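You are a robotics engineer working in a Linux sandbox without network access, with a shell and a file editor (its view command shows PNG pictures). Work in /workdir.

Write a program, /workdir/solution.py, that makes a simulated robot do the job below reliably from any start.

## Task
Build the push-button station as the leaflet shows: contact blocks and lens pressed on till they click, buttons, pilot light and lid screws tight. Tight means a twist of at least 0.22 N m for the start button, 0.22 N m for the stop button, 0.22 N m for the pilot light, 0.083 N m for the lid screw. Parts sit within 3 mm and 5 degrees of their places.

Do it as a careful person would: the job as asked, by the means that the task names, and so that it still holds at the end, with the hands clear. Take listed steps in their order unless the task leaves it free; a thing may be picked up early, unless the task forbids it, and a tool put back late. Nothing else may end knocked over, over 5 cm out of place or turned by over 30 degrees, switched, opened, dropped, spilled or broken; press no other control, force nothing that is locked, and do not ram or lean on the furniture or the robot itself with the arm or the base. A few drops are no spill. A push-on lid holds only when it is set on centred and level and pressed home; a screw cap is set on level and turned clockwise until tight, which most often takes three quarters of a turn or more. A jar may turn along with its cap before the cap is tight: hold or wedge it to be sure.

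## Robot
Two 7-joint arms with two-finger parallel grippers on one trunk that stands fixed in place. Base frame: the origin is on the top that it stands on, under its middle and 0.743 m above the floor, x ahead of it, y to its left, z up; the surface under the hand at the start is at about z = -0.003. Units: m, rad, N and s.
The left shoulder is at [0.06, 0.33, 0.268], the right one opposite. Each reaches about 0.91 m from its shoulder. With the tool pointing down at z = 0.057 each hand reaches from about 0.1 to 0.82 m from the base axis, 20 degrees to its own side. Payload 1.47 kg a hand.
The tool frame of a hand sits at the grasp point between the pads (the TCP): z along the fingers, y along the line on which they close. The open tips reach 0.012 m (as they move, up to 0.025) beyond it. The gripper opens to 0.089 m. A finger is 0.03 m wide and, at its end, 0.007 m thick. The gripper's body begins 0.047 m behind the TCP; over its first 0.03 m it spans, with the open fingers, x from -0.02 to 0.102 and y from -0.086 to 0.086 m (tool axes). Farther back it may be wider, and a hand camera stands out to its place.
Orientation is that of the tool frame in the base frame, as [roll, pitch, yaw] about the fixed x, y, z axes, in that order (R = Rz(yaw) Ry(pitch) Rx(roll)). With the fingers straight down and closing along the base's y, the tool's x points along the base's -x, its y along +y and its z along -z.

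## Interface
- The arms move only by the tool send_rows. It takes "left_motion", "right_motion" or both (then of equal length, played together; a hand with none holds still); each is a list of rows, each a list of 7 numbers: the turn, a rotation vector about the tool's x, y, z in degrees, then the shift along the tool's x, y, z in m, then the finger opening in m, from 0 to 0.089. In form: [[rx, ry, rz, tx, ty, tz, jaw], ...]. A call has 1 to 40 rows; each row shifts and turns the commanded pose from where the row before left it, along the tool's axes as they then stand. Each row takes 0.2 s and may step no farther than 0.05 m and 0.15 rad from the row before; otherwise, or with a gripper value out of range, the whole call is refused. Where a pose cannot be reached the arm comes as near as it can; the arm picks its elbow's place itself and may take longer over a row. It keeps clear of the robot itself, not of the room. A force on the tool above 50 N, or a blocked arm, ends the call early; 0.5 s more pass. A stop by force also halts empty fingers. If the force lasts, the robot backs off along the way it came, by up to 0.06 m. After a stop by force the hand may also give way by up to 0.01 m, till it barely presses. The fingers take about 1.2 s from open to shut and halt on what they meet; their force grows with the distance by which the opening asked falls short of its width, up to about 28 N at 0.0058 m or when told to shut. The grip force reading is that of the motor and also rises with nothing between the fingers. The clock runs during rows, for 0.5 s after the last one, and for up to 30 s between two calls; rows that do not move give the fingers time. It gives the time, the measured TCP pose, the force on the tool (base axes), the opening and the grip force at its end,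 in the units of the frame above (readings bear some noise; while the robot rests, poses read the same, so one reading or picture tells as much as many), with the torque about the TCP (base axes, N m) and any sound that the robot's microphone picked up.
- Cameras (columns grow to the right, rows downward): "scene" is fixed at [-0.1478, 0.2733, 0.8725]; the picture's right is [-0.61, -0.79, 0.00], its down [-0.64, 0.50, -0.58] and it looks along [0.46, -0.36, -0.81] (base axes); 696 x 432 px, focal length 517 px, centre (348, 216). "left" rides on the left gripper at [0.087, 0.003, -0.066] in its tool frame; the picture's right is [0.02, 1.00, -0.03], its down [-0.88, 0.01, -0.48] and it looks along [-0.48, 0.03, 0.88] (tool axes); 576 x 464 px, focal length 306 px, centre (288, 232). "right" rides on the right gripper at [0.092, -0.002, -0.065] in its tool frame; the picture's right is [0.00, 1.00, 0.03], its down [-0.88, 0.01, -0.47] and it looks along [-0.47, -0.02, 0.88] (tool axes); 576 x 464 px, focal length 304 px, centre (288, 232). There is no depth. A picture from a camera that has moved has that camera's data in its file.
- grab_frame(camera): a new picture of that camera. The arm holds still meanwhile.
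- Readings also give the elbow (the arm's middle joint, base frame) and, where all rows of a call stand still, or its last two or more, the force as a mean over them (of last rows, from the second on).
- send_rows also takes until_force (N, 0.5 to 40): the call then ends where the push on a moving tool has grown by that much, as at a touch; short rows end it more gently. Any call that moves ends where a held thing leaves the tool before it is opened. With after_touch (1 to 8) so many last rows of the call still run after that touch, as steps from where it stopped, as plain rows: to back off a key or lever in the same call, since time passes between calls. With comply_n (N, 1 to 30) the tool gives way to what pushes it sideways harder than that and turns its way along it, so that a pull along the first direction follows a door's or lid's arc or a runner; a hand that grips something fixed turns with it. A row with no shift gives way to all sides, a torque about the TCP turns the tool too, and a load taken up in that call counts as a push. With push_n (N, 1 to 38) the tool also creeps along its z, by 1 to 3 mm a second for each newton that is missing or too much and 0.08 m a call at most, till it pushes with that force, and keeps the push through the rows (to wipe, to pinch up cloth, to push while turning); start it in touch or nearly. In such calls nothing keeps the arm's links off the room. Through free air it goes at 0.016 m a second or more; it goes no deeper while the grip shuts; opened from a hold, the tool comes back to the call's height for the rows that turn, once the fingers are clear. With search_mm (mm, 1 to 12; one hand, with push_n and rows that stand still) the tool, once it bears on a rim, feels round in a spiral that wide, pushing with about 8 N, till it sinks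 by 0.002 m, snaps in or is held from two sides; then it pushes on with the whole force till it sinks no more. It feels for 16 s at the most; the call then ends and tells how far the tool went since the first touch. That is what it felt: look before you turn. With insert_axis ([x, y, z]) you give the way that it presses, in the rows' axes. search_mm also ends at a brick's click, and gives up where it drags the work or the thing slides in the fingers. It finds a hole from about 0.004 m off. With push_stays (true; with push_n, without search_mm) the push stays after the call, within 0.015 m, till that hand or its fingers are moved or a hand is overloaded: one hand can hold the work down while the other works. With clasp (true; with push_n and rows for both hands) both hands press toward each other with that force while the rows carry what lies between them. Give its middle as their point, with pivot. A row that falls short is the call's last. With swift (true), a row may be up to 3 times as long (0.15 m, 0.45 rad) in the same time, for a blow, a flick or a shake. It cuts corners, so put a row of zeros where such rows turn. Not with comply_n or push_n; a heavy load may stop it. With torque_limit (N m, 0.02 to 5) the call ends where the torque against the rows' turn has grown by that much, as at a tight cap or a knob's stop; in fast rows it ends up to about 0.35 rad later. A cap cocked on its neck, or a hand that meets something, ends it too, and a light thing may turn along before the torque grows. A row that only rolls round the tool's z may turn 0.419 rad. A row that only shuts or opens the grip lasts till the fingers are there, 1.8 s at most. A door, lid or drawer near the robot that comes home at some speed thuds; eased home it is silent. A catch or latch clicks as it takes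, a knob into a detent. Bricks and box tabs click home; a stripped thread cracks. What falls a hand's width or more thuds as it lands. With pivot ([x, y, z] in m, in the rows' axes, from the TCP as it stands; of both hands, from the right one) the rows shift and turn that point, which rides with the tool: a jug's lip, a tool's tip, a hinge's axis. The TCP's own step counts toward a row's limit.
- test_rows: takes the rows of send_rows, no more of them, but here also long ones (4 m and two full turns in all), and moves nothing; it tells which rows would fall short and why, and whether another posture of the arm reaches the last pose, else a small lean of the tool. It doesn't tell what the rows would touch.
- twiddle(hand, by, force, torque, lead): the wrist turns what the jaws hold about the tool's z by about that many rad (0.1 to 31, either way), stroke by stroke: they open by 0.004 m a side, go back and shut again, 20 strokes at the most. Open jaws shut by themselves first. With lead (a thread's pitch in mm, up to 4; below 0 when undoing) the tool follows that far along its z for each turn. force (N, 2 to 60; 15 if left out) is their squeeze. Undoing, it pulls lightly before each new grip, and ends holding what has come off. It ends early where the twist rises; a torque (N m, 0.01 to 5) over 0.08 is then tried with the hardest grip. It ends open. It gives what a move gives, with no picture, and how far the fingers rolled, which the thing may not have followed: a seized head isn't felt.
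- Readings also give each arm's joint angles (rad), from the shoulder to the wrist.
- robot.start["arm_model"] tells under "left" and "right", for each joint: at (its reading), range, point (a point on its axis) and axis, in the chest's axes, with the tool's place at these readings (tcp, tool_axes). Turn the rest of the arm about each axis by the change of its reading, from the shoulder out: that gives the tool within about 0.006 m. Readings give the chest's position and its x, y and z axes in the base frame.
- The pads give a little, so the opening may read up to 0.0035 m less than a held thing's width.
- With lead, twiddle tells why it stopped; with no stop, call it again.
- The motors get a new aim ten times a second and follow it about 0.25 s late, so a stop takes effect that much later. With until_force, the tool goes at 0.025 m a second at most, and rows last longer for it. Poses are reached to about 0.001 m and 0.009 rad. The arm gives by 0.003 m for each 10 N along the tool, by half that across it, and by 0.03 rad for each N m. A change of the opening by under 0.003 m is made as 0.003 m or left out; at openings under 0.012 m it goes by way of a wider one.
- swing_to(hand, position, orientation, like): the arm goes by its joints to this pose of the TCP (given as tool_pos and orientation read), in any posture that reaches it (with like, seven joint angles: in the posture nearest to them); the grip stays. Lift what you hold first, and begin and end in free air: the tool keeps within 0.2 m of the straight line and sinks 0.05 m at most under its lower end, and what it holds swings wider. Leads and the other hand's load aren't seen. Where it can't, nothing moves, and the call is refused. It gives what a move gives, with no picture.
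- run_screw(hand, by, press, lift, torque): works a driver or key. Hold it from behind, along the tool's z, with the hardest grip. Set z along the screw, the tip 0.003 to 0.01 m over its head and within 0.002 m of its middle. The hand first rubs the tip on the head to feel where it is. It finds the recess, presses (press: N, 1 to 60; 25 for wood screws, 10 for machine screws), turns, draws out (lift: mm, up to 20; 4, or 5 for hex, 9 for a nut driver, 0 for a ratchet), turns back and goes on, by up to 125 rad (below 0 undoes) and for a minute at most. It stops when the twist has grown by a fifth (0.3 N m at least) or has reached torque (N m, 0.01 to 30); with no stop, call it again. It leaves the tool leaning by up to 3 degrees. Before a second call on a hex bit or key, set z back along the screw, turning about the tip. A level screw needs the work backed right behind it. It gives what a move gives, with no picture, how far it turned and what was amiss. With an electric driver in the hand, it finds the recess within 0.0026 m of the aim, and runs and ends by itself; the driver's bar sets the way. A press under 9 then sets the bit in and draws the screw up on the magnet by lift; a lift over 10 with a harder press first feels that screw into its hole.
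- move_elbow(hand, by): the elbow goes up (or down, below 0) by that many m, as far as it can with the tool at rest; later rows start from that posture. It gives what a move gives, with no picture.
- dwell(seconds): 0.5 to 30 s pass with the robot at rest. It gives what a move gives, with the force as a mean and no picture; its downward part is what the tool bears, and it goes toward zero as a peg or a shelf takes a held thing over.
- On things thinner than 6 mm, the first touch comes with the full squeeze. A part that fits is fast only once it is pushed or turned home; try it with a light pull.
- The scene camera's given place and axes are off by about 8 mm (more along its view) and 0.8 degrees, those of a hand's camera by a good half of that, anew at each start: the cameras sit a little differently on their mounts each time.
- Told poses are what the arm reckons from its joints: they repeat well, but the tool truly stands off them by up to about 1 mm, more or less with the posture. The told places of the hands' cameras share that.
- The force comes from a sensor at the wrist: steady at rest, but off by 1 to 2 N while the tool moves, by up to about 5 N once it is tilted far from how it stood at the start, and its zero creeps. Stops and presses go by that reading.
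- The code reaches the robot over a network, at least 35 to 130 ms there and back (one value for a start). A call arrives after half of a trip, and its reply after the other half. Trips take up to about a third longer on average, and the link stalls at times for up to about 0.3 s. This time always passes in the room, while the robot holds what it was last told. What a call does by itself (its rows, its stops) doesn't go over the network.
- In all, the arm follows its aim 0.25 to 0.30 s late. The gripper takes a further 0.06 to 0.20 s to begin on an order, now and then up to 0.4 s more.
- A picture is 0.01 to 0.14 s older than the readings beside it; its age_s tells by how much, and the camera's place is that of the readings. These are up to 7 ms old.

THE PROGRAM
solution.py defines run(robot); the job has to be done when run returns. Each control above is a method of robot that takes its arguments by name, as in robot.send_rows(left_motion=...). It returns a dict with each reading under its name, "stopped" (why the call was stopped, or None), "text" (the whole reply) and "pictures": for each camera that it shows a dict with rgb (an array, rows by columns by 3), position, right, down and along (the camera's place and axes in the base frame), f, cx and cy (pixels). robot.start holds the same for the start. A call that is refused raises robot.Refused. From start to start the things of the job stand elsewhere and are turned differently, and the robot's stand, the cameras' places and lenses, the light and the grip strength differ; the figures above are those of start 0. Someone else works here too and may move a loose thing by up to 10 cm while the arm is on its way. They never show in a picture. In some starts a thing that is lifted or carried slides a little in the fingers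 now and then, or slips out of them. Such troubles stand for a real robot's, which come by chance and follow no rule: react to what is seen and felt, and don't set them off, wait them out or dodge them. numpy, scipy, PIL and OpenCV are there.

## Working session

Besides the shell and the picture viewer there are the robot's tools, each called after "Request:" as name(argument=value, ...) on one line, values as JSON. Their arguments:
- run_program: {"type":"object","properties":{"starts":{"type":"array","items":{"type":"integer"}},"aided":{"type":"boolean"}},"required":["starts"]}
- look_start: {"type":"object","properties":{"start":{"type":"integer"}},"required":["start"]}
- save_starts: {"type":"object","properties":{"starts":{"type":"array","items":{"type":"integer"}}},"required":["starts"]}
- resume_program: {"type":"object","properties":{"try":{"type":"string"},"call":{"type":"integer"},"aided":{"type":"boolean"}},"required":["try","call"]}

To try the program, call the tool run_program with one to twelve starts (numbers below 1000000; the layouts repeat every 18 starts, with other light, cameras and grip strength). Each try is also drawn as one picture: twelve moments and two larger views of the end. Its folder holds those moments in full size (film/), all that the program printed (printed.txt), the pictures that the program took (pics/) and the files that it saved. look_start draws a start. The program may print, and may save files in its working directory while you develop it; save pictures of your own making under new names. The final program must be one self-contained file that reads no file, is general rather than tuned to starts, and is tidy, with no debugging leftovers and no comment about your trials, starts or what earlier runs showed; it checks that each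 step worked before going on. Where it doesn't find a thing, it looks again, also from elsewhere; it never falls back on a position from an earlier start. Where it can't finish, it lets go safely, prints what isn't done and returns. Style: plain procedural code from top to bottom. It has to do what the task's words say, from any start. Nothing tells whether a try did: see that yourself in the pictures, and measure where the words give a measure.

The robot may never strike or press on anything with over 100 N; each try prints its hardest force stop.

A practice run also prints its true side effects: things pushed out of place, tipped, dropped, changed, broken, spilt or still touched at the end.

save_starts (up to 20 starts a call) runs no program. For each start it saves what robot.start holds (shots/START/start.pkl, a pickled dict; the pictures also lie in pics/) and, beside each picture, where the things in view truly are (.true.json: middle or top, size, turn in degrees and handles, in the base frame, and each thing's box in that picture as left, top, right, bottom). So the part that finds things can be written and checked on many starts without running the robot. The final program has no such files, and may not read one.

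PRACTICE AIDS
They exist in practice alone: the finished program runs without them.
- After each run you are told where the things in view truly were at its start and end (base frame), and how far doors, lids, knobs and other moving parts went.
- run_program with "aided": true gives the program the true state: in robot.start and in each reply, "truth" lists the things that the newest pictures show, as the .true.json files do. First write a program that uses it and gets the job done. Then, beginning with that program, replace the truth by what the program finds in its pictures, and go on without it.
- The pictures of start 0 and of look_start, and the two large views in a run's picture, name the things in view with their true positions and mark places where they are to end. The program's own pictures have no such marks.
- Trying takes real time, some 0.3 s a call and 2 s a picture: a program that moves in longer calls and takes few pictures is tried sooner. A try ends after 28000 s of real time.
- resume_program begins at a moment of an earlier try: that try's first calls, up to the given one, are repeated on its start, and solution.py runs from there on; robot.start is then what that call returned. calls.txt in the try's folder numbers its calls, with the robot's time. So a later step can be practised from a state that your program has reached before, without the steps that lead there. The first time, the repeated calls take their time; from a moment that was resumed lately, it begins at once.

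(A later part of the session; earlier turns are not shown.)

Request:
run_program(starts=[1,2,3,4,5,6,7,8,9], aided=true)

```text
start 1: the program ran to its end; ended at 177 s after 88 calls; force stops 0; side effects: none; picture: runs/034_start1/film.png
truly, at the start (base frame, m): button box base middle [0.315, 0.086, 0.025], turned -82.0 degrees; cable grommet middle [0.171, -0.004, 0.005], turned -8.0 degrees; blanking grommet middle [0.109, 0.25, 0.005], turned 166.0 degrees; button box lid middle [0.165, 0.499, 0.015], turned 175.0 degrees; green legend plate middle [0.115, 0.042, -0.002], turned 178.0 degrees; red legend plate middle [0.199, 0.2, -0.002], turned -40.0 degrees; white legend plate middle [0.126, -0.091, -0.002], turned -2.0 degrees; green contact block middle [0.106, 0.173, 0.002], turned 90.0 degrees; green contact block middle [0.479, 0.354, 0.002], turned -168.0 degrees; red contact block middle [0.274, 0.344, 0.002], turned 141.0 degrees; red contact block middle [0.449, 0.128, 0.002], turned 69.0 degrees; white contact block middle [0.226, 0.398, 0.002], turned -26.0 degrees; blue contact block middle [0.39, 0.352, 0.002], turned 162.0 degrees; start button middle [0.204, 0.115, 0.012], turned -74.0 degrees; stop button middle [0.42, -0.005, 0.014], turned 174.0 degrees; pilot light middle [0.36, 0.274, 0.013], turned -61.0 degrees
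truly, at the end (base frame, m): button box base middle [0.315, 0.086, 0.025], turned -82.0 degrees; cable grommet middle [0.171, -0.004, 0.005], turned -8.0 degrees; blanking grommet middle [0.109, 0.25, 0.005], turned 166.0 degrees; button box lid middle [0.165, 0.499, 0.015], turned 175.0 degrees; green legend plate middle [0.115, 0.042, -0.002], turned 178.0 degrees; red legend plate middle [0.199, 0.2, -0.002], turned -40.0 degrees; white legend plate middle [0.126, -0.091, -0.002], turned -2.0 degrees; green contact block middle [0.106, 0.173, 0.002], turned 90.0 degrees; green contact block middle [0.479, 0.354, 0.002], turned -168.0 degrees; red contact block middle [0.274, 0.344, 0.002], turned 141.0 degrees; red contact block middle [0.449, 0.128, 0.002], turned 69.0 degrees; white contact block middle [0.226, 0.398, 0.002], turned -26.0 degrees; blue contact block middle [0.39, 0.352, 0.002], turned 162.0 degrees; start button middle [0.204, 0.115, 0.012], turned -74.0 degrees; stop button middle [0.42, -0.005, 0.014], turned 174.0 degrees; pilot light middle [0.36, 0.274, 0.013], turned -61.0 degrees

start 2: the program ran to its end; ended at 159 s after 73 calls; force stops 0; side effects: none; picture: runs/034_start2/film.png
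truly, at the start (base frame, m): button box base middle [0.238, -0.035, 0.028], turned 175.0 degrees; cable grommet middle [0.308, 0.045, 0.008], turned 85.0 degrees; blanking grommet middle [0.088, 0.024, 0.008], turned -173.0 degrees; button box lid middle [0.408, 0.105, 0.018], turned -103.0 degrees; green legend plate middle [0.366, -0.303, 0.001], turned -12.0 degrees; white legend plate middle [0.296, -0.389, 0.001], turned 177.0 degrees; green contact block middle [0.26, -0.28, 0.005], turned -167.0 degrees; green contact block middle [0.39, -0.171, 0.005], turned 56.0 degrees; red contact block middle [0.07, -0.218, 0.005], turned -171.0 degrees; red contact block middle [0.335, -0.212, 0.005], turned -59.0 degrees; white contact block middle [0.205, 0.185, 0.005], turned -147.0 degrees; blue contact block middle [0.109, -0.131, 0.005], turned -87.0 degrees; start button middle [0.432, -0.293, 0.016], turned 97.0 degrees; stop button middle [0.215, -0.208, 0.017], turned 170.0 degrees; pilot light middle [0.288, -0.145, 0.016], turned 87.0 degrees; amber lens middle [0.319, 0.274, 0.007], turned 72.0 degrees
truly, at the end (base frame, m): button box base middle [0.238, -0.035, 0.028], turned 175.0 degrees; cable grommet middle [0.308, 0.045, 0.008], turned 85.0 degrees; blanking grommet middle [0.088, 0.024, 0.008], turned -173.0 degrees; button box lid middle [0.408, 0.105, 0.018], turned -103.0 degrees; green legend plate middle [0.366, -0.303, 0.001], turned -12.0 degrees; white legend plate middle [0.296, -0.389, 0.001], turned 177.0 degrees; green contact block middle [0.26, -0.28, 0.005], turned -167.0 degrees; green contact block middle [0.39, -0.171, 0.005], turned 56.0 degrees; red contact block middle [0.07, -0.218, 0.005], turned -171.0 degrees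; red contact block middle [0.335, -0.212, 0.005], turned -59.0 degrees; white contact block middle [0.205, 0.185, 0.005], turned -147.0 degrees; blue contact block middle [0.109, -0.131, 0.005], turned -87.0 degrees; start button middle [0.432, -0.293, 0.016], turned 97.0 degrees; stop button middle [0.215, -0.208, 0.017], turned 170.0 degrees; pilot light middle [0.288, -0.145, 0.016], turned 87.0 degrees; amber lens middle [0.319, 0.274, 0.007], turned 72.0 degrees

start 3: the program ran to its end; ended at 159 s after 71 calls; force stops 0; side effects: none; picture: runs/034_start3/film.png
truly, at the start (base frame, m): button box base middle [0.371, -0.085, 0.018], turned 35.0 degrees; cable grommet middle [0.368, 0.045, 0.0], turned 108.0 degrees; blanking grommet middle [0.335, 0.333, 0.0], turned -163.0 degrees; button box lid middle [0.409, 0.194, 0.009], turned -91.0 degrees; green legend plate middle [0.373, -0.203, -0.007], turned 53.0 degrees; red legend plate middle [0.149, -0.053, -0.007], turned -37.0 degrees; white legend plate middle [0.201, -0.37, -0.007], turned 82.0 degrees; green contact block middle [0.071, 0.227, -0.003], turned 8.0 degrees; green contact block middle [0.289, 0.126, -0.003], turned -20.0 degrees; red contact block middle [0.196, -0.23, -0.003], turned -2.0 degrees; red contact block middle [0.259, 0.214, -0.003], turned 102.0 degrees; white contact block middle [0.473, -0.241, -0.003], turned 22.0 degrees; blue contact block middle [0.068, 0.15, -0.003], turned 79.0 degrees; start button middle [0.556, -0.334, 0.007], turned 93.0 degrees; stop button middle [0.232, -0.503, 0.008], turned -139.0 degrees; pilot light middle [0.357, -0.439, 0.007], turned -175.0 degrees
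truly, at the end (base frame, m): button box base middle [0.371, -0.085, 0.018], turned 35.0 degrees; cable grommet middle [0.368, 0.045, 0.0], turned 108.0 degrees; blanking grommet middle [0.335, 0.333, 0.0], turned -163.0 degrees; button box lid middle [0.409, 0.194, 0.009], turned -91.0 degrees; green legend plate middle [0.373, -0.203, -0.007], turned 53.0 degrees; red legend plate middle [0.149, -0.053, -0.007], turned -37.0 degrees; white legend plate middle [0.201, -0.37, -0.007], turned 82.0 degrees; green contact block middle [0.071, 0.227, -0.003], turned 8.0 degrees; green contact block middle [0.289, 0.126, -0.003], turned -20.0 degrees; red contact block middle [0.196, -0.23, -0.003], turned -2.0 degrees; red contact block middle [0.259, 0.214, -0.003], turned 102.0 degrees; white contact block middle [0.473, -0.241, -0.003], turned 22.0 degrees; blue contact block middle [0.068, 0.15, -0.003], turned 79.0 degrees; start button middle [0.556, -0.334, 0.007], turned 93.0 degrees; amber lens middle [0.214, 0.102, -0.002], turned -123.0 degrees; lid screw middle [0.535, -0.298, -0.006], turned -49.0 degrees

start 4: the program ran to its end; ended at 198 s after 88 calls; force stops 0; side effects: none; picture: runs/034_start4/film.png
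truly, at the start (base frame, m): button box base middle [0.285, -0.188, 0.018], turned 9.0 degrees; cable grommet middle [0.33, -0.039, 0.001], turned -135.0 degrees; blanking grommet middle [0.249, 0.02, 0.001], turned 161.0 degrees; button box lid middle [0.403, 0.132, 0.01], turned -105.0 degrees; green legend plate middle [0.478, -0.28, -0.005], turned 94.0 degrees; red legend plate middle [0.198, -0.296, -0.005], turned 9.0 degrees; white legend plate middle [0.259, -0.443, -0.005], turned 163.0 degrees; green contact block middle [0.433, -0.194, -0.002], turned 121.0 degrees; green contact block middle [0.167, 0.034, -0.002], turned 119.0 degrees; red contact block middle [0.086, 0.073, -0.002], turned -59.0 degrees; red contact block middle [0.451, -0.042, -0.002], turned 115.0 degrees; white contact block middle [0.348, 0.26, -0.002], turned -42.0 degrees; blue contact block middle [0.131, 0.199, -0.002], turned 54.0 degrees; start button middle [0.601, -0.391, 0.007], turned 74.0 degrees; stop button middle [0.378, -0.502, 0.009], turned -59.0 degrees; pilot light middle [0.293, -0.084, 0.008], turned -72.0 degrees
truly, at the end (base frame, m): button box base middle [0.285, -0.188, 0.018], turned 9.0 degrees; cable grommet middle [0.33, -0.039, 0.001], turned -135.0 degrees; blanking grommet middle [0.249, 0.02, 0.001], turned 161.0 degrees; button box lid middle [0.403, 0.132, 0.01], turned -105.0 degrees; green legend plate middle [0.478, -0.28, -0.005], turned 94.0 degrees; red legend plate middle [0.198, -0.296, -0.005], turned 9.0 degrees; white legend plate middle [0.259, -0.443, -0.005], turned 163.0 degrees; green contact block middle [0.433, -0.194, -0.002], turned 121.0 degrees; green contact block middle [0.167, 0.034, -0.002], turned 119.0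 degrees; red contact block middle [0.086, 0.073, -0.002], turned -59.0 degrees; red contact block middle [0.451, -0.042, -0.002], turned 115.0 degrees; blue contact block middle [0.131, 0.199, -0.002], turned 54.0 degrees; start button middle [0.601, -0.391, 0.007], turned 74.0 degrees; stop button middle [0.378, -0.502, 0.009], turned -59.0 degrees; pilot light middle [0.293, -0.084, 0.008], turned -72.0 degrees; amber lens middle [0.249, 0.111, 0.0], turned 86.0 degrees

start 5: the program ran to its end; ended at 169 s after 77 calls; force stops 0; side effects: none; picture: runs/034_start5/film.png
truly, at the start (base frame, m): button box base middle [0.291, -0.168, 0.025], turned -102.0 degrees; cable grommet middle [0.198, -0.269, 0.008], turned 164.0 degrees; blanking grommet middle [0.445, -0.31, 0.008], turned 80.0 degrees; button box lid middle [0.446, 0.022, 0.017], turned -130.0 degrees; green legend plate middle [0.219, -0.432, 0.001], turned -87.0 degrees; red legend plate middle [0.065, -0.47, 0.001], turned -3.0 degrees; white legend plate middle [0.56, -0.546, 0.001], turned 31.0 degrees; green contact block middle [0.246, 0.045, 0.005], turned 81.0 degrees; green contact block middle [0.339, 0.08, 0.005], turned -83.0 degrees; red contact block middle [0.215, -0.206, 0.005], turned -43.0 degrees; red contact block middle [0.454, -0.213, 0.005], turned -30.0 degrees; white contact block middle [0.409, -0.19, 0.005], turned -21.0 degrees; start button middle [0.324, -0.52, 0.014], turned 164.0 degrees; stop button middle [0.404, -0.38, 0.016], turned -28.0 degrees; pilot light middle [0.486, -0.175, 0.015], turned -22.0 degrees; amber lens middle [0.389, -0.574, 0.006], turned -27.0 degrees
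truly, at the end (base frame, m): button box base middle [0.291, -0.168, 0.025], turned -102.0 degrees; cable grommet middle [0.198, -0.269, 0.008], turned 164.0 degrees; blanking grommet middle [0.445, -0.31, 0.008], turned 80.0 degrees; button box lid middle [0.446, 0.022, 0.017], turned -130.0 degrees; green legend plate middle [0.219, -0.432, 0.001], turned -87.0 degrees; red legend plate middle [0.065, -0.47, 0.001], turned -3.0 degrees; white legend plate middle [0.56, -0.546, 0.001], turned 31.0 degrees; green contact block middle [0.246, 0.045, 0.005], turned 81.0 degrees; green contact block middle [0.339, 0.08, 0.005], turned -83.0 degrees; red contact block middle [0.215, -0.206, 0.005], turned -43.0 degrees; red contact block middle [0.454, -0.213, 0.005], turned -30.0 degrees; white contact block middle [0.409, -0.19, 0.005], turned -21.0 degrees; blue contact block middle [0.115, 0.047, 0.005], turned 156.0 degrees; start button middle [0.324, -0.52, 0.014], turned 164.0 degrees; stop button middle [0.404, -0.38, 0.016], turned -28.0 degrees; pilot light middle [0.486, -0.175, 0.015], turned -22.0 degrees

start 6: the program ran to its end; ended at 156 s after 68 calls; force stops 0; side effects: none; picture: runs/034_start6/film.png
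truly, at the start (base frame, m): button box base middle [0.406, -0.062, 0.022], turned 142.0 degrees; cable grommet middle [0.213, -0.023, 0.004], turned 78.0 degrees; blanking grommet middle [0.119, 0.118, 0.004], turned 37.0 degrees; button box lid middle [0.428, 0.149, 0.013], turned 102.0 degrees; green legend plate middle [0.371, -0.165, -0.002], turned -103.0 degrees; red legend plate middle [0.159, -0.408, -0.002], turned 91.0 degrees; white legend plate middle [0.065, -0.234, -0.002], turned 147.0 degrees; green contact block middle [0.308, -0.181, 0.001], turned -48.0 degrees; green contact block middle [0.295, 0.247, 0.001], turned -56.0 degrees; red contact block middle [0.201, 0.291, 0.001], turned 22.0 degrees; red contact block middle [0.326, 0.137, 0.001], turned 152.0 degrees; white contact block middle [0.407, 0.341, 0.001], turned 59.0 degrees; blue contact block middle [0.573, 0.253, 0.001], turned 148.0 degrees; start button middle [0.522, -0.396, 0.011], turned 117.0 degrees; stop button middle [0.388, -0.292, 0.012], turned -17.0 degrees; pilot light middle [0.453, -0.262, 0.012], turned -40.0 degrees
truly, at the end (base frame, m): button box base middle [0.406, -0.062, 0.022], turned 142.0 degrees; cable grommet middle [0.213, -0.023, 0.004], turned 78.0 degrees; blanking grommet middle [0.119, 0.118, 0.004], turned 37.0 degrees; button box lid middle [0.428, 0.149, 0.013], turned 102.0 degrees; green legend plate middle [0.371, -0.165, -0.002], turned -103.0 degrees; red legend plate middle [0.159, -0.408, -0.002], turned 91.0 degrees; white legend plate middle [0.065, -0.234, -0.002], turned 147.0 degrees; green contact block middle [0.308, -0.181, 0.001], turned -48.0 degrees; green contact block middle [0.295, 0.247, 0.001], turned -56.0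 degrees; red contact block middle [0.201, 0.291, 0.001], turned 22.0 degrees; red contact block middle [0.326, 0.137, 0.001], turned 152.0 degrees; white contact block middle [0.407, 0.341, 0.001], turned 59.0 degrees; blue contact block middle [0.573, 0.253, 0.001], turned 148.0 degrees; start button middle [0.522, -0.396, 0.011], turned 117.0 degrees; stop button middle [0.388, -0.292, 0.012], turned -17.0 degrees; pilot light middle [0.453, -0.262, 0.012], turned -40.0 degrees

start 7: the program ran to its end; ended at 153 s after 66 calls; force stops 0; side effects: none; picture: runs/034_start7/film.png
truly, at the start (base frame, m): button box base middle [0.274, 0.199, 0.023], turned 168.0 degrees; cable grommet middle [0.395, 0.083, 0.003], turned -2.0 degrees; blanking grommet middle [0.29, -0.027, 0.003], turned -172.0 degrees; button box lid middle [0.532, 0.334, 0.013], turned -169.0 degrees; green legend plate middle [0.249, -0.376, -0.004], turned 65.0 degrees; red legend plate middle [0.482, 0.015, -0.004], turned -111.0 degrees; white legend plate middle [0.226, -0.083, -0.004], turned -107.0 degrees; green contact block middle [0.503, 0.412, 0.0], turned 18.0 degrees; green contact block middle [0.288, 0.424, 0.0], turned 94.0 degrees; red contact block middle [0.349, 0.285, 0.0], turned 17.0 degrees; red contact block middle [0.471, -0.041, 0.0], turned -111.0 degrees; white contact block middle [0.41, 0.033, 0.0], turned 177.0 degrees; blue contact block middle [0.265, 0.293, 0.0], turned 162.0 degrees; start button middle [0.396, -0.254, 0.01], turned -121.0 degrees; stop button middle [0.487, -0.348, 0.012], turned 36.0 degrees; pilot light middle [0.581, -0.279, 0.011], turned -24.0 degrees
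truly, at the end (base frame, m): button box base middle [0.274, 0.199, 0.023], turned 168.0 degrees; cable grommet middle [0.395, 0.083, 0.003], turned -2.0 degrees; blanking grommet middle [0.29, -0.027, 0.003], turned -172.0 degrees; button box lid middle [0.532, 0.334, 0.013], turned -169.0 degrees; green legend plate middle [0.249, -0.376, -0.004], turned 65.0 degrees; red legend plate middle [0.482, 0.015, -0.004], turned -111.0 degrees; white legend plate middle [0.226, -0.083, -0.004], turned -107.0 degrees; green contact block middle [0.503, 0.412, 0.0], turned 18.0 degrees; green contact block middle [0.288, 0.424, 0.0], turned 94.0 degrees; red contact block middle [0.349, 0.285, 0.0], turned 17.0 degrees; red contact block middle [0.471, -0.041, 0.0], turned -111.0 degrees; white contact block middle [0.41, 0.033, 0.0], turned 177.0 degrees; blue contact block middle [0.265, 0.293, 0.0], turned 162.0 degrees; start button middle [0.396, -0.254, 0.01], turned -121.0 degrees; stop button middle [0.487, -0.348, 0.012], turned 36.0 degrees; pilot light middle [0.581, -0.279, 0.011], turned -24.0 degrees

start 8: the program ran to its end; ended at 167 s after 71 calls; force stops 0; side effects: none; picture: runs/034_start8/film.png
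truly, at the start (base frame, m): button box base middle [0.314, -0.189, 0.026], turned -76.0 degrees; cable grommet middle [0.402, 0.221, 0.006], turned 126.0 degrees; blanking grommet middle [0.47, -0.052, 0.006], turned 109.0 degrees; button box lid middle [0.41, 0.079, 0.016], turned -84.0 degrees; green legend plate middle [0.477, -0.295, -0.001], turned 107.0 degrees; red legend plate middle [0.407, -0.244, -0.001], turned -69.0 degrees; white legend plate middle [0.373, -0.409, -0.001], turned 128.0 degrees; red contact block middle [0.075, -0.165, 0.003], turned 149.0 degrees; red contact block middle [0.469, -0.131, 0.003], turned 23.0 degrees; white contact block middle [0.101, 0.077, 0.003], turned -47.0 degrees; blue contact block middle [0.396, -0.182, 0.003], turned -103.0 degrees; start button middle [0.366, -0.485, 0.014], turned 20.0 degrees; stop button middle [0.539, -0.455, 0.015], turned -44.0 degrees; pilot light middle [0.217, -0.341, 0.014], turned 176.0 degrees; amber lens middle [0.167, -0.247, 0.004], turned 51.0 degrees; lid screw middle [0.143, -0.577, 0.0], turned -82.0 degrees
truly, at the end (base frame, m): button box base middle [0.314, -0.189, 0.026], turned -76.0 degrees; cable grommet middle [0.402, 0.221, 0.006], turned 126.0 degrees; blanking grommet middle [0.47, -0.052, 0.006], turned 109.0 degrees; button box lid middle [0.41, 0.079, 0.016], turned -84.0 degrees; green legend plate middle [0.477, -0.295, -0.001], turned 107.0 degrees; red legend plate middle [0.407, -0.244, -0.001], turned -69.0 degrees; white legend plate middle [0.373, -0.409, -0.001], turned 128.0 degrees; green contact block middle [0.296, -0.004, 0.003], turned -142.0 degrees; red contact block middle [0.075, -0.165, 0.003], turned 149.0 degrees; red contact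 block middle [0.469, -0.131, 0.003], turned 23.0 degrees; blue contact block middle [0.396, -0.182, 0.003], turned -103.0 degrees; start button middle [0.366, -0.485, 0.014], turned 20.0 degrees; stop button middle [0.539, -0.455, 0.015], turned -44.0 degrees; pilot light middle [0.217, -0.341, 0.014], turned 176.0 degrees; amber lens middle [0.167, -0.247, 0.004], turned 51.0 degrees; lid screw middle [0.143, -0.577, 0.0], turned -82.0 degrees

start 9: the program ran to its end; ended at 151 s after 66 calls; force stops 0; side effects: none; picture: runs/034_start9/film.png
truly, at the start (base frame, m): button box base middle [0.157, -0.123, 0.023], turned -86.0 degrees; cable grommet middle [0.303, -0.077, 0.004], turned -21.0 degrees; blanking grommet middle [0.2, -0.295, 0.004], turned -155.0 degrees; button box lid middle [0.404, 0.086, 0.014], turned 99.0 degrees; green legend plate middle [0.484, -0.414, -0.003], turned 38.0 degrees; red legend plate middle [0.438, -0.237, -0.003], turned 50.0 degrees; white legend plate middle [0.195, -0.378, -0.003], turned 180.0 degrees; green contact block middle [0.389, 0.288, 0.001], turned -135.0 degrees; green contact block middle [0.178, 0.087, 0.001], turned 87.0 degrees; red contact block middle [0.476, -0.098, 0.001], turned -94.0 degrees; red contact block middle [0.066, 0.156, 0.001], turned -51.0 degrees; white contact block middle [0.486, 0.043, 0.001], turned -128.0 degrees; blue contact block middle [0.275, 0.021, 0.001], turned 71.0 degrees; start button middle [0.352, -0.451, 0.011], turned 150.0 degrees; stop button middle [0.386, -0.125, 0.013], turned 138.0 degrees; pilot light middle [0.45, -0.147, 0.012], turned 44.0 degrees
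truly, at the end (base frame, m): button box base middle [0.157, -0.123, 0.023], turned -86.0 degrees; cable grommet middle [0.303, -0.077, 0.004], turned -21.0 degrees; blanking grommet middle [0.2, -0.295, 0.004], turned -155.0 degrees; button box lid middle [0.404, 0.086, 0.014], turned 99.0 degrees; red legend plate middle [0.438, -0.237, -0.003], turned 50.0 degrees; white legend plate middle [0.195, -0.378, -0.003], turned 180.0 degrees; green contact block middle [0.389, 0.288, 0.001], turned -135.0 degrees; green contact block middle [0.178, 0.087, 0.001], turned 87.0 degrees; red contact block middle [0.476, -0.098, 0.001], turned -94.0 degrees; red contact block middle [0.066, 0.156, 0.001], turned -51.0 degrees; white contact block middle [0.486, 0.043, 0.001], turned -128.0 degrees; blue contact block middle [0.275, 0.021, 0.001], turned 71.0 degrees; start button middle [0.352, -0.451, 0.011], turned 150.0 degrees; stop button middle [0.386, -0.125, 0.013], turned 138.0 degrees; pilot light middle [0.45, -0.147, 0.012], turned 44.0 degrees; amber lens middle [0.335, -0.278, 0.003], turned 120.0 degrees
```

```bash
cd /workdir; for k in 1 2 3 4 5 6 7 8 9; do echo "== $k"; grep -E "^cpu|^scale|None|   #|REFUSED|stopped|  screw" runs/034_start$k/log.txt | cut -c1-110; done
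```

```text
== 1
cpu 52.213029338
scale 1.0693334525889906 table -0.0075401707372693616 wall -1.9999999999979998 0.7334486467582909 {'left': [-4
  start button None
  screw ([513.6, 186.3, -3.7], -15, 80, np.float64(0.44))
  screw ([509.6, 236.8, -3.6], 81, 80, np.float64(0.42))
   # driver [356.0, -270.0, 98.9]
   # screw [513.8, 188.4, -2.6] 0.47
   # screw [509.7, 236.9, -2.6] 0.44
   # screw [-61.3, -337.6, -2.7] 0.4
   # screw [507.6, 147.3, -2.6] 0.37
   # start button [201.0, 115.3, 9.6]
   # lens [303.9, 237.2, 5.3]
== 2
cpu 50.641249962
scale 1.037028555634241 table -0.00031683216627083994 wall 4.9999999999949996 0.7074617142813998 {'left': [-2.
  screw ([541.4, -319.7, 3.5], -185, 80, np.float64(0.41))
  screw ([695.0, 28.3, 3.4], -1, 80, np.float64(0.3))
   # driver [380.0, -536.0, 102.9]
   # screw [381.1, -105.0, 2.7] 0.44
   # screw [541.5, -319.7, 2.9] 0.41
   # screw [378.8, -454.4, 2.8] 0.34
   # screw [699.1, 58.7, 2.8] 0.33
== 3
cpu 48.875635325999994
scale 1.0027026168107154 table -0.009057857811971024 wall 6.999999999992999 0.7412479689559088 {'left': [0.4, 
  screw ([551.8, -243.8, -5.4], -72, 80, np.float64(0.42))
  screw ([534.0, -296.8, -5.4], -177, 80, np.float64(0.39))
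   # driver [424.0, -430.0, 90.7]
   # screw [368.2, -273.5, -4.8] 0.47
   # screw [533.9, -297.8, -4.8] 0.43
   # screw [552.0, -237.5, -4.8] 0.42
   # screw [-5.2, 515.5, -4.7] 0.41
== 4
cpu 55.46543939
scale 0.9359376897377107 table -0.007291675846016944 wall 5.999999999993999 0.777475544896645 {'left': [-2.0, 
  start button None
  screw ([550.9, 133.7, -3.9], 82, 80, np.float64(0.34))
  screw ([16.6, -274.2, -3.9], -55, 80, np.float64(0.34))
   # driver [464.0, -486.0, 85.8]
   # screw [528.6, -249.8, -4.8] 0.4
   # screw [550.5, 133.1, -4.7] 0.39
   # screw [730.7, 156.4, -4.8] 0.36
   # screw [739.2, 157.6, -4.8] 0.35
   # start button [601.0, -391.2, 7.4]
== 5
cpu 53.223428752000004
scale 0.9388124426603118 table -0.0006666737829890742 wall -1.9999999999979998 0.7761286385772778 {'left': [-5
  screw ([531.4, -487.4, 2.8], 51, 80, np.float64(0.42))
  screw ([535.3, -294.5, 2.8], 82, 80, np.float64(0.41))
   # driver [378.0, -654.0, 92.7]
   # screw [538.3, -349.2, 3.0] 0.48
   # screw [535.1, -296.3, 3.0] 0.45
   # screw [536.8, -253.1, 3.0] 0.42
   # screw [531.3, -487.4, 3.0] 0.42
== 6
cpu 47.053959123
scale 0.957286509351923 table -0.004494753726885077 wall -6.999999999992999 0.7475188004852501 {'left': [6.1, 
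  screw ([65.6, -259.8, -1.0], -85, 80, np.float64(0.44))
  screw ([-90.4, -26.1, -1.0], -90, 80, np.float64(0.3))
   # driver [324.0, -436.0, 90.8]
   # screw [557.7, 133.1, -0.5] 0.33
   # screw [-93.8, -26.1, -0.5] 0.31
   # screw [727.3, -26.5, -0.5] 0.3
   # screw [672.7, 569.8, -0.5] 0.29
== 7
cpu 48.102951641
scale 1.0547300503669235 table -0.006009272362671008 wall -0.9999999999989999 0.7930238381406309 {'left': [-0.
  screw ([350.4, -50.5, -2.2], -233, 80, np.float64(0.43))
  screw ([571.9, -178.4, -2.2], -81, 80, np.float64(0.38))
   # driver [426.0, -342.0, 98.9]
   # screw [359.0, -194.4, -2.4] 0.46
   # screw [350.4, -50.5, -2.3] 0.43
   # screw [577.3, -92.6, -2.4] 0.42
   # screw [571.9, -178.4, -2.3] 0.38
== 8
cpu 48.867069932
scale 1.081061206201784 table -0.0029983399047947374 wall 3.9999999999959996 0.7510112866297859 {'left': [0.1,
  pilot button None
  screw ([137.2, 381.6, 0.9], 86, 80, np.float64(0.38))
  screw ([-48.8, 329.4, 0.9], -193, 80, np.float64(0.36))
   # driver [416.0, -582.0, 104.6]
   # screw [136.8, 382.2, -0.2] 0.38
   # screw [-48.3, 330.1, -0.2] 0.35
   # screw [-27.2, 272.0, -0.2] 0.35
   # screw [129.3, -340.3, -0.2] 0.3
   # pilot button [216.4, -341.2, 13.8]
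== 9
cpu 44.055786684
scale 1.0197675630496246 table -0.00463288726198926 wall -0.9999999999989999 0.7606187889261182 {'left': [3.7,
  screw ([-39.3, 336.6, -0.9], -197, 80, np.float64(0.43))
  screw ([540.9, -405.4, -0.9], -82, 80, np.float64(0.43))
   # driver [374.0, -566.0, 96.8]
   # screw [179.9, 459.2, -1.4] 0.43
   # screw [541.0, -405.4, -1.4] 0.43
   # screw [382.1, -262.9, -1.5] 0.42
   # screw [-37.8, 338.6, -1.4] 0.41
```

Request:
run_program(starts=[0,10,11,12,13,14,15,16,17], aided=true)

```text
start 0: the program ran to its end; ended at 156 s after 73 calls; force stops 0; side effects: none; picture: runs/035_start0/film.png
truly, at the start (base frame, m): button box base middle [0.339, -0.104, 0.024], turned -98.0 degrees; cable grommet middle [0.334, 0.081, 0.006], turned -97.0 degrees; blanking grommet middle [0.457, -0.252, 0.006], turned -76.0 degrees; button box lid middle [0.373, 0.236, 0.015], turned -158.0 degrees; green legend plate middle [0.515, -0.371, -0.001], turned 177.0 degrees; red legend plate middle [0.384, -0.471, -0.001], turned -113.0 degrees; white legend plate middle [0.262, -0.249, -0.001], turned -119.0 degrees; green contact block middle [0.375, -0.3, 0.003], turned 163.0 degrees; green contact block middle [0.223, 0.121, 0.003], turned 79.0 degrees; red contact block middle [0.477, 0.1, 0.003], turned 89.0 degrees; red contact block middle [0.445, -0.141, 0.003], turned 160.0 degrees; white contact block middle [0.186, 0.012, 0.003], turned 127.0 degrees; blue contact block middle [0.429, -0.046, 0.003], turned -178.0 degrees; start button middle [0.209, -0.556, 0.013], turned -30.0 degrees; stop button middle [0.431, -0.365, 0.014], turned -80.0 degrees; pilot light middle [0.159, -0.406, 0.013], turned 155.0 degrees
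truly, at the end (base frame, m): button box base middle [0.339, -0.104, 0.024], turned -98.0 degrees; cable grommet middle [0.334, 0.081, 0.006], turned -97.0 degrees; blanking grommet middle [0.457, -0.252, 0.006], turned -76.0 degrees; button box lid middle [0.373, 0.236, 0.015], turned -158.0 degrees; green legend plate middle [0.515, -0.371, -0.001], turned 177.0 degrees; red legend plate middle [0.384, -0.471, -0.001], turned -113.0 degrees; white legend plate middle [0.262, -0.249, -0.001], turned -119.0 degrees; green contact block middle [0.375, -0.3, 0.003], turned 163.0 degrees; green contact block middle [0.223, 0.121, 0.003], turned 79.0 degrees; red contact block middle [0.477, 0.1, 0.003], turned 89.0 degrees; red contact block middle [0.445, -0.141, 0.003], turned 160.0 degrees; white contact block middle [0.186, 0.012, 0.003], turned 127.0 degrees; blue contact block middle [0.429, -0.046, 0.003], turned -178.0 degrees; start button middle [0.209, -0.556, 0.013], turned -30.0 degrees; stop button middle [0.431, -0.365, 0.014], turned -80.0 degrees; pilot light middle [0.159, -0.406, 0.013], turned 155.0 degrees

start 10: the program ran to its end; ended at 165 s after 77 calls; force stops 0; side effects: none; picture: runs/035_start10/film.png
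truly, at the start (base frame, m): button box base middle [0.39, -0.099, 0.018], turned -58.0 degrees; cable grommet middle [0.2, -0.045, -0.001], turned 74.0 degrees; blanking grommet middle [0.08, 0.047, -0.001], turned 21.0 degrees; button box lid middle [0.396, 0.117, 0.009], turned -39.0 degrees; green legend plate middle [0.359, -0.395, -0.008], turned -176.0 degrees; red legend plate middle [0.243, 0.075, -0.008], turned 146.0 degrees; white legend plate middle [0.184, -0.264, -0.008], turned 18.0 degrees; green contact block middle [0.491, -0.028, -0.004], turned 10.0 degrees; red contact block middle [0.127, 0.15, -0.004], turned -99.0 degrees; red contact block middle [0.4, 0.284, -0.004], turned 140.0 degrees; white contact block middle [0.26, -0.107, -0.004], turned -151.0 degrees; blue contact block middle [0.248, 0.175, -0.004], turned 107.0 degrees; start button middle [0.354, -0.28, 0.006], turned -120.0 degrees; stop button middle [0.16, -0.132, 0.008], turned -73.0 degrees; pilot light middle [0.382, -0.234, 0.007], turned 145.0 degrees; amber lens middle [0.193, -0.199, -0.002], turned -52.0 degrees
truly, at the end (base frame, m): button box base middle [0.39, -0.099, 0.018], turned -58.0 degrees; cable grommet middle [0.2, -0.045, -0.001], turned 74.0 degrees; blanking grommet middle [0.08, 0.047, -0.001], turned 21.0 degrees; button box lid middle [0.396, 0.117, 0.009], turned -39.0 degrees; green legend plate middle [0.359, -0.395, -0.008], turned -176.0 degrees; red legend plate middle [0.243, 0.075, -0.008], turned 146.0 degrees; white legend plate middle [0.184, -0.264, -0.008], turned 18.0 degrees; green contact block middle [0.491, -0.028, -0.004], turned 10.0 degrees; green contact block middle [0.129, 0.231, -0.004], turned -45.0 degrees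; red contact block middle [0.127, 0.15, -0.004], turned -99.0 degrees; white contact block middle [0.26, -0.107, -0.004], turned -151.0 degrees; blue contact block middle [0.248, 0.175, -0.004], turned 107.0 degrees; start button middle [0.354, -0.28, 0.006], turned -120.0 degrees; stop button middle [0.16, -0.132, 0.008], turned -73.0 degrees; pilot light middle [0.382, -0.234, 0.007], turned 145.0 degrees; amber lens middle [0.193, -0.199, -0.002], turned -52.0 degrees

start 11: the program ran to its end; ended at 172 s after 74 calls; force stops 0; side effects: none; picture: runs/035_start11/film.png
truly, at the start (base frame, m): button box base middle [0.442, -0.396, 0.025], turned 122.0 degrees; cable grommet middle [0.446, -0.112, 0.005], turned -33.0 degrees; blanking grommet middle [0.347, 0.1, 0.005], turned -32.0 degrees; button box lid middle [0.292, 0.066, 0.015], turned -38.0 degrees; green legend plate middle [0.594, -0.194, -0.002], turned -67.0 degrees; red legend plate middle [0.351, -0.234, -0.002], turned -105.0 degrees; white legend plate middle [0.854, -0.192, -0.002], turned -147.0 degrees; green contact block middle [0.403, -0.18, 0.002], turned -154.0 degrees; green contact block middle [0.283, -0.007, 0.002], turned 42.0 degrees; red contact block middle [0.355, -0.111, 0.002], turned -30.0 degrees; red contact block middle [0.188, 0.05, 0.002], turned 69.0 degrees; white contact block middle [0.251, -0.161, 0.002], turned 41.0 degrees; blue contact block middle [0.298, -0.349, 0.002], turned 50.0 degrees; start button middle [0.545, -0.54, 0.013], turned -132.0 degrees; stop button middle [0.484, -0.235, 0.014], turned -41.0 degrees; pilot light middle [0.521, -0.092, 0.013], turned 120.0 degrees
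truly, at the end (base frame, m): button box base middle [0.442, -0.396, 0.025], turned 122.0 degrees; cable grommet middle [0.446, -0.112, 0.005], turned -33.0 degrees; blanking grommet middle [0.347, 0.1, 0.005], turned -32.0 degrees; button box lid middle [0.292, 0.066, 0.015], turned -38.0 degrees; green legend plate middle [0.594, -0.194, -0.002], turned -67.0 degrees; red legend plate middle [0.351, -0.234, -0.002], turned -105.0 degrees; white legend plate middle [0.854, -0.192, -0.002], turned -147.0 degrees; green contact block middle [0.403, -0.18, 0.002], turned -154.0 degrees; green contact block middle [0.283, -0.007, 0.002], turned 42.0 degrees; red contact block middle [0.355, -0.111, 0.002], turned -30.0 degrees; red contact block middle [0.188, 0.05, 0.002], turned 69.0 degrees; white contact block middle [0.251, -0.161, 0.002], turned 41.0 degrees; blue contact block middle [0.298, -0.349, 0.002], turned 50.0 degrees; start button middle [0.545, -0.54, 0.013], turned -132.0 degrees; stop button middle [0.484, -0.235, 0.014], turned -41.0 degrees; pilot light middle [0.521, -0.092, 0.013], turned 120.0 degrees

start 12: the program ran to its end; ended at 155 s after 71 calls; force stops 0; side effects: none; picture: runs/035_start12/film.png
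truly, at the start (base frame, m): button box base middle [0.375, -0.304, 0.021], turned 150.0 degrees; blanking grommet middle [0.292, -0.09, 0.003], turned 93.0 degrees; button box lid middle [0.46, 0.026, 0.012], turned -72.0 degrees; green legend plate middle [0.219, -0.392, 0.005], turned 100.0 degrees; red legend plate middle [0.17, -0.29, -0.003], turned 66.0 degrees; white legend plate middle [0.335, -0.445, -0.003], turned 138.0 degrees; green contact block middle [0.489, -0.122, 0.0], turned -136.0 degrees; red contact block middle [0.191, -0.146, 0.0], turned 44.0 degrees; red contact block middle [0.348, -0.051, 0.0], turned 24.0 degrees; white contact block middle [0.43, -0.197, 0.0], turned 88.0 degrees; blue contact block middle [0.286, -0.152, 0.0], turned -135.0 degrees; start button middle [0.113, -0.456, 0.01], turned 43.0 degrees; stop button middle [0.23, -0.216, 0.011], turned 149.0 degrees; pilot light middle [0.158, -0.222, 0.011], turned 85.0 degrees; amber lens middle [0.364, -0.126, 0.002], turned -155.0 degrees; lid screw middle [0.433, -0.512, -0.002], turned -7.0 degrees
truly, at the end (base frame, m): button box base middle [0.375, -0.304, 0.021], turned 150.0 degrees; blanking grommet middle [0.292, -0.09, 0.003], turned 93.0 degrees; button box lid middle [0.46, 0.026, 0.012], turned -72.0 degrees; green legend plate middle [0.219, -0.392, 0.005], turned 100.0 degrees; red legend plate middle [0.17, -0.29, -0.003], turned 66.0 degrees; white legend plate middle [0.335, -0.445, -0.003], turned 138.0 degrees; green contact block middle [0.489, -0.122, 0.0], turned -136.0 degrees; red contact block middle [0.191, -0.146, 0.0], turned 44.0 degrees; red contact block middle [0.348, -0.051, 0.0], turned 24.0 degrees; white contact block middle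 [0.43, -0.197, 0.0], turned 88.0 degrees; blue contact block middle [0.286, -0.152, 0.0], turned -135.0 degrees; start button middle [0.113, -0.456, 0.01], turned 43.0 degrees; stop button middle [0.23, -0.216, 0.011], turned 149.0 degrees; pilot light middle [0.158, -0.222, 0.011], turned 85.0 degrees; amber lens middle [0.364, -0.126, 0.002], turned -155.0 degrees; lid screw middle [0.433, -0.512, -0.002], turned -7.0 degrees

start 13: the program ran to its end; ended at 160 s after 69 calls; force stops 0; side effects: none; picture: runs/035_start13/film.png
truly, at the start (base frame, m): button box base middle [0.184, -0.054, 0.02], turned -114.0 degrees; cable grommet middle [0.234, 0.208, 0.001], turned -115.0 degrees; blanking grommet middle [0.477, 0.338, 0.001], turned 114.0 degrees; button box lid middle [0.411, 0.308, 0.011], turned -96.0 degrees; green legend plate middle [0.357, -0.039, -0.006], turned 134.0 degrees; red legend plate middle [0.413, -0.25, -0.006], turned -72.0 degrees; white legend plate middle [0.463, -0.042, -0.006], turned -180.0 degrees; green contact block middle [0.33, 0.351, -0.002], turned -89.0 degrees; green contact block middle [0.367, 0.04, -0.002], turned 174.0 degrees; red contact block middle [0.287, 0.415, -0.002], turned 18.0 degrees; red contact block middle [0.293, 0.197, -0.002], turned -83.0 degrees; white contact block middle [0.245, 0.347, -0.002], turned 169.0 degrees; blue contact block middle [0.354, 0.115, -0.002], turned -110.0 degrees; stop button middle [0.39, -0.179, 0.009], turned 177.0 degrees; pilot light middle [0.561, -0.26, 0.009], turned 51.0 degrees; amber lens middle [0.351, -0.043, -0.001], turned -63.0 degrees
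truly, at the end (base frame, m): button box base middle [0.184, -0.054, 0.02], turned -114.0 degrees; cable grommet middle [0.234, 0.208, 0.001], turned -115.0 degrees; blanking grommet middle [0.477, 0.338, 0.001], turned 114.0 degrees; button box lid middle [0.411, 0.308, 0.011], turned -96.0 degrees; green contact block middle [0.33, 0.351, -0.002], turned -89.0 degrees; red contact block middle [0.287, 0.415, -0.002], turned 18.0 degrees; red contact block middle [0.293, 0.197, -0.002], turned -83.0 degrees; white contact block middle [0.245, 0.347, -0.002], turned 169.0 degrees; blue contact block middle [0.354, 0.115, -0.002], turned -110.0 degrees; start button middle [0.205, -0.234, 0.008], turned 70.0 degrees; lid screw middle [0.319, -0.331, -0.005], turned 3.0 degrees; red screwdriver middle [0.446, -0.327, 0.103], turned -104.0 degrees

start 14: the program ran to its end; ended at 161 s after 74 calls; force stops 0; side effects: none; picture: runs/035_start14/film.png
truly, at the start (base frame, m): button box base middle [0.281, -0.101, 0.022], turned -81.0 degrees; cable grommet middle [0.14, -0.084, 0.004], turned -35.0 degrees; blanking grommet middle [0.206, 0.114, 0.004], turned 154.0 degrees; button box lid middle [0.364, 0.156, 0.013], turned 89.0 degrees; green legend plate middle [0.497, -0.408, -0.004], turned 85.0 degrees; red legend plate middle [0.36, -0.103, -0.004], turned -14.0 degrees; white legend plate middle [0.085, -0.152, -0.004], turned -94.0 degrees; green contact block middle [0.346, -0.03, 0.0], turned -112.0 degrees; red contact block middle [0.439, -0.004, 0.0], turned -140.0 degrees; red contact block middle [0.03, 0.227, 0.0], turned 49.0 degrees; white contact block middle [0.292, 0.115, 0.0], turned -61.0 degrees;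 blue contact block middle [0.455, -0.292, 0.0], turned -30.0 degrees; start button middle [0.18, -0.401, 0.01], turned -85.0 degrees; stop button middle [0.415, -0.239, 0.012], turned -106.0 degrees; pilot light middle [0.365, -0.412, 0.011], turned 146.0 degrees; amber lens middle [0.213, 0.02, 0.002], turned 125.0 degrees
truly, at the end (base frame, m): button box base middle [0.281, -0.101, 0.022], turned -81.0 degrees; cable grommet middle [0.14, -0.084, 0.004], turned -35.0 degrees; blanking grommet middle [0.206, 0.114, 0.004], turned 154.0 degrees; button box lid middle [0.364, 0.156, 0.013], turned 89.0 degrees; red legend plate middle [0.36, -0.103, -0.004], turned -14.0 degrees; white legend plate middle [0.085, -0.152, -0.004], turned -94.0 degrees; green contact block middle [0.346, -0.03, 0.0], turned -112.0 degrees; green contact block middle [0.209, 0.234, 0.0], turned 64.0 degrees; red contact block middle [0.439, -0.004, 0.0], turned -140.0 degrees; red contact block middle [0.03, 0.227, 0.0], turned 49.0 degrees; white contact block middle [0.292, 0.115, 0.0], turned -61.0 degrees; blue contact block middle [0.455, -0.292, 0.0], turned -30.0 degrees; stop button middle [0.415, -0.239, 0.012], turned -106.0 degrees; amber lens middle [0.213, 0.02, 0.002], turned 125.0 degrees; button station leaflet middle [0.579, -0.066, 0.126], turned -87.0 degrees

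start 15: the program ran to its end; ended at 161 s after 78 calls; force stops 0; side effects: none; picture: runs/035_start15/film.png
truly, at the start (base frame, m): button box base middle [0.173, 0.149, 0.023], turned 87.0 degrees; cable grommet middle [0.328, 0.292, 0.005], turned 45.0 degrees; blanking grommet middle [0.083, 0.19, 0.005], turned 147.0 degrees; button box lid middle [0.382, 0.049, 0.014], turned -54.0 degrees; green legend plate middle [0.461, -0.14, -0.002], turned -53.0 degrees; red legend plate middle [0.221, -0.096, -0.002], turned -3.0 degrees; white legend plate middle [0.275, -0.345, -0.002], turned 73.0 degrees; green contact block middle [0.377, 0.272, 0.002], turned 22.0 degrees; green contact block middle [0.475, 0.2, 0.002], turned -154.0 degrees; red contact block middle [0.353, 0.395, 0.002], turned 132.0 degrees; red contact block middle [0.412, 0.213, 0.002], turned 105.0 degrees; white contact block middle [0.506, 0.364, 0.002], turned -59.0 degrees; blue contact block middle [0.169, 0.004, 0.002], turned -116.0 degrees; start button middle [0.46, -0.279, 0.012], turned -67.0 degrees; stop button middle [0.386, -0.128, 0.013], turned -69.0 degrees; pilot light middle [0.361, -0.244, 0.012], turned -167.0 degrees
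truly, at the end (base frame, m): button box base middle [0.173, 0.149, 0.023], turned 87.0 degrees; cable grommet middle [0.328, 0.292, 0.005], turned 45.0 degrees; blanking grommet middle [0.083, 0.19, 0.005], turned 147.0 degrees; button box lid middle [0.382, 0.049, 0.014], turned -54.0 degrees; green legend plate middle [0.461, -0.14, -0.002], turned -53.0 degrees; red legend plate middle [0.221, -0.096, -0.002], turned -3.0 degrees; white legend plate middle [0.275, -0.345, -0.002], turned 73.0 degrees; green contact block middle [0.377, 0.272, 0.002], turned 22.0 degrees; green contact block middle [0.475, 0.2, 0.002], turned -154.0 degrees; red contact block middle [0.353, 0.395, 0.002], turned 132.0 degrees; red contact block middle [0.412, 0.213, 0.002], turned 105.0 degrees; white contact block middle [0.506, 0.364, 0.002], turned -59.0 degrees; blue contact block middle [0.169, 0.004, 0.002], turned -116.0 degrees; start button middle [0.46, -0.279, 0.012], turned -67.0 degrees; stop button middle [0.386, -0.128, 0.013], turned -69.0 degrees; pilot light middle [0.361, -0.244, 0.012], turned -167.0 degrees

start 16: the program ran to its end; ended at 150 s after 64 calls; force stops 0; side effects: none; picture: runs/035_start16/film.png
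truly, at the start (base frame, m): button box base middle [0.335, 0.038, 0.024], turned -85.0 degrees; cable grommet middle [0.159, 0.082, 0.005], turned 144.0 degrees; blanking grommet middle [0.184, -0.078, 0.005], turned -46.0 degrees; button box lid middle [0.378, 0.316, 0.015], turned -84.0 degrees; green legend plate middle [0.296, -0.349, -0.002], turned 165.0 degrees; red legend plate middle [0.422, -0.144, -0.002], turned 7.0 degrees; white legend plate middle [0.098, -0.177, -0.002], turned -48.0 degrees; green contact block middle [0.258, 0.216, 0.002], turned 125.0 degrees; green contact block middle [0.324, 0.194, 0.002], turned 146.0 degrees; red contact block middle [0.252, 0.29, 0.002], turned -44.0 degrees; red contact block middle [0.393, 0.157, 0.002], turned -68.0 degrees; white contact block middle [0.455, 0.147, 0.002], turned 35.0 degrees; blue contact block middle [0.278, 0.366, 0.002], turned -156.0 degrees; start button middle [0.419, 0.024, 0.012], turned -10.0 degrees; stop button middle [0.426, -0.294, 0.014], turned -42.0 degrees; pilot light middle [0.553, -0.264, 0.013], turned 81.0 degrees
truly, at the end (base frame, m): button box base middle [0.335, 0.038, 0.024], turned -85.0 degrees; cable grommet middle [0.159, 0.082, 0.005], turned 144.0 degrees; blanking grommet middle [0.184, -0.078, 0.005], turned -46.0 degrees; button box lid middle [0.378, 0.316, 0.015], turned -84.0 degrees; green legend plate middle [0.296, -0.349, -0.002], turned 165.0 degrees; red legend plate middle [0.422, -0.144, -0.002], turned 7.0 degrees; white legend plate middle [0.098, -0.177, -0.002], turned -48.0 degrees; green contact block middle [0.258, 0.216, 0.002], turned 125.0 degrees; green contact block middle [0.324, 0.194, 0.002], turned 146.0 degrees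; red contact block middle [0.252, 0.29, 0.002], turned -44.0 degrees; red contact block middle [0.393, 0.157, 0.002], turned -68.0 degrees; white contact block middle [0.455, 0.147, 0.002], turned 35.0 degrees; blue contact block middle [0.278, 0.366, 0.002], turned -156.0 degrees; start button middle [0.419, 0.024, 0.012], turned -10.0 degrees; stop button middle [0.426, -0.294, 0.014], turned -42.0 degrees; pilot light middle [0.553, -0.264, 0.013], turned 81.0 degrees

start 17: the program ran to its end; ended at 143 s after 68 calls; force stops 0; side effects: none; picture: runs/035_start17/film.png
truly, at the start (base frame, m): button box base middle [0.409, 0.094, 0.025], turned -23.0 degrees; cable grommet middle [0.243, -0.337, 0.006], turned -131.0 degrees; blanking grommet middle [0.148, 0.289, 0.006], turned 123.0 degrees; button box lid middle [0.248, 0.502, 0.016], turned -152.0 degrees; green legend plate middle [0.244, -0.054, 0.001], turned 7.0 degrees; red legend plate middle [0.206, -0.024, -0.001], turned 157.0 degrees; white legend plate middle [0.255, 0.173, -0.001], turned 101.0 degrees; green contact block middle [0.449, -0.031, 0.002], turned -112.0 degrees; green contact block middle [0.2, 0.253, 0.002], turned 172.0 degrees; red contact block middle [0.346, 0.241, 0.002], turned -150.0 degrees; red contact block middle [0.418, 0.198, 0.002], turned 116.0 degrees; white contact block middle [0.41, 0.392, 0.002], turned -64.0 degrees; blue contact block middle [0.266, 0.299, 0.002], turned -90.0 degrees; start button middle [0.363, -0.055, 0.013], turned 87.0 degrees; stop button middle [0.421, -0.177, 0.014], turned -77.0 degrees; pilot light middle [0.44, -0.098, 0.014], turned -38.0 degrees
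truly, at the end (base frame, m): button box base middle [0.409, 0.094, 0.025], turned -23.0 degrees; cable grommet middle [0.243, -0.337, 0.006], turned -131.0 degrees; blanking grommet middle [0.148, 0.289, 0.006], turned 123.0 degrees; button box lid middle [0.248, 0.502, 0.016], turned -152.0 degrees; green legend plate middle [0.244, -0.054, 0.001], turned 7.0 degrees; red legend plate middle [0.206, -0.024, -0.001], turned 157.0 degrees; white legend plate middle [0.255, 0.173, -0.001], turned 101.0 degrees; green contact block middle [0.449, -0.031, 0.002], turned -112.0 degrees; green contact block middle [0.2, 0.253, 0.002], turned 172.0 degrees; red contact block middle [0.346, 0.241, 0.002], turned -150.0 degrees; red contact block middle [0.418, 0.198, 0.002], turned 116.0 degrees; white contact block middle [0.41, 0.392, 0.002], turned -64.0 degrees; blue contact block middle [0.266, 0.299, 0.002], turned -90.0 degrees; start button middle [0.363, -0.055, 0.013], turned 87.0 degrees; stop button middle [0.421, -0.177, 0.014], turned -77.0 degrees; pilot light middle [0.44, -0.098, 0.014], turned -38.0 degrees
```

```bash
cd /workdir; for k in 0 10 11 12 13 14 15 16 17; do echo "== $k"; grep -E "^scale|None|   # [^s]|# st|REFUSED|stopped" runs/035_start$k/log.txt | cut -c1-100; done
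```

```text
== 0
scale 0.9723579711501 table -0.0026566397632757396 wall -0.9999999999989999 0.7976333677288416 {'lef
   # driver [408.0, -558.0, 94.1]
== 10
scale 1.0331070665406816 table -0.00992866847032872 wall 2.9999999999969997 0.7492879248295139 {'lef
   # driver [398.0, -472.0, 92.9]
== 11
scale 1.05447853069071 table -0.003672900589608277 wall 50.99999999994899 0.5643581418980442 {'left'
   # driver [758.0, -366.0, 101.2]
   # lens [134.5, 62.7, 3.8]
== 12
scale 0.9566795629734227 table -0.005431809059849914 wall -2.9999999999969997 0.7674447467280456 {'l
   # driver [360.0, -552.0, 89.8]
== 13
scale 1.0304799483970637 table -0.007527010902183339 wall 6.999999999992999 0.7827664965604043 {'lef
  green plate None
   # driver [448.0, -322.0, 95.0]
   # green plate [187.3, -238.9, -6.7]
== 14
scale 1.0184433387334397 table -0.005106923712537259 wall 7.999999999991999 0.7284400786177643 {'lef
   # driver [384.0, -468.0, 96.2]
== 15
scale 0.9978655821980139 table -0.004145533734045337 wall -2.9999999999969997 0.7569283675998183 {'l
   # driver [366.0, -344.0, 95.1]
== 16
scale 1.014101473434113 table -0.003180735936414614 wall 5.999999999993999 0.7558505321827178 {'left
   # driver [412.0, -346.0, 97.7]
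== 17
scale 1.0457833606629574 table -0.0042212680960576465 wall 0.9999999999989999 0.7805604663504839 {'l
   # driver [416.0, -302.0, 99.8]
```

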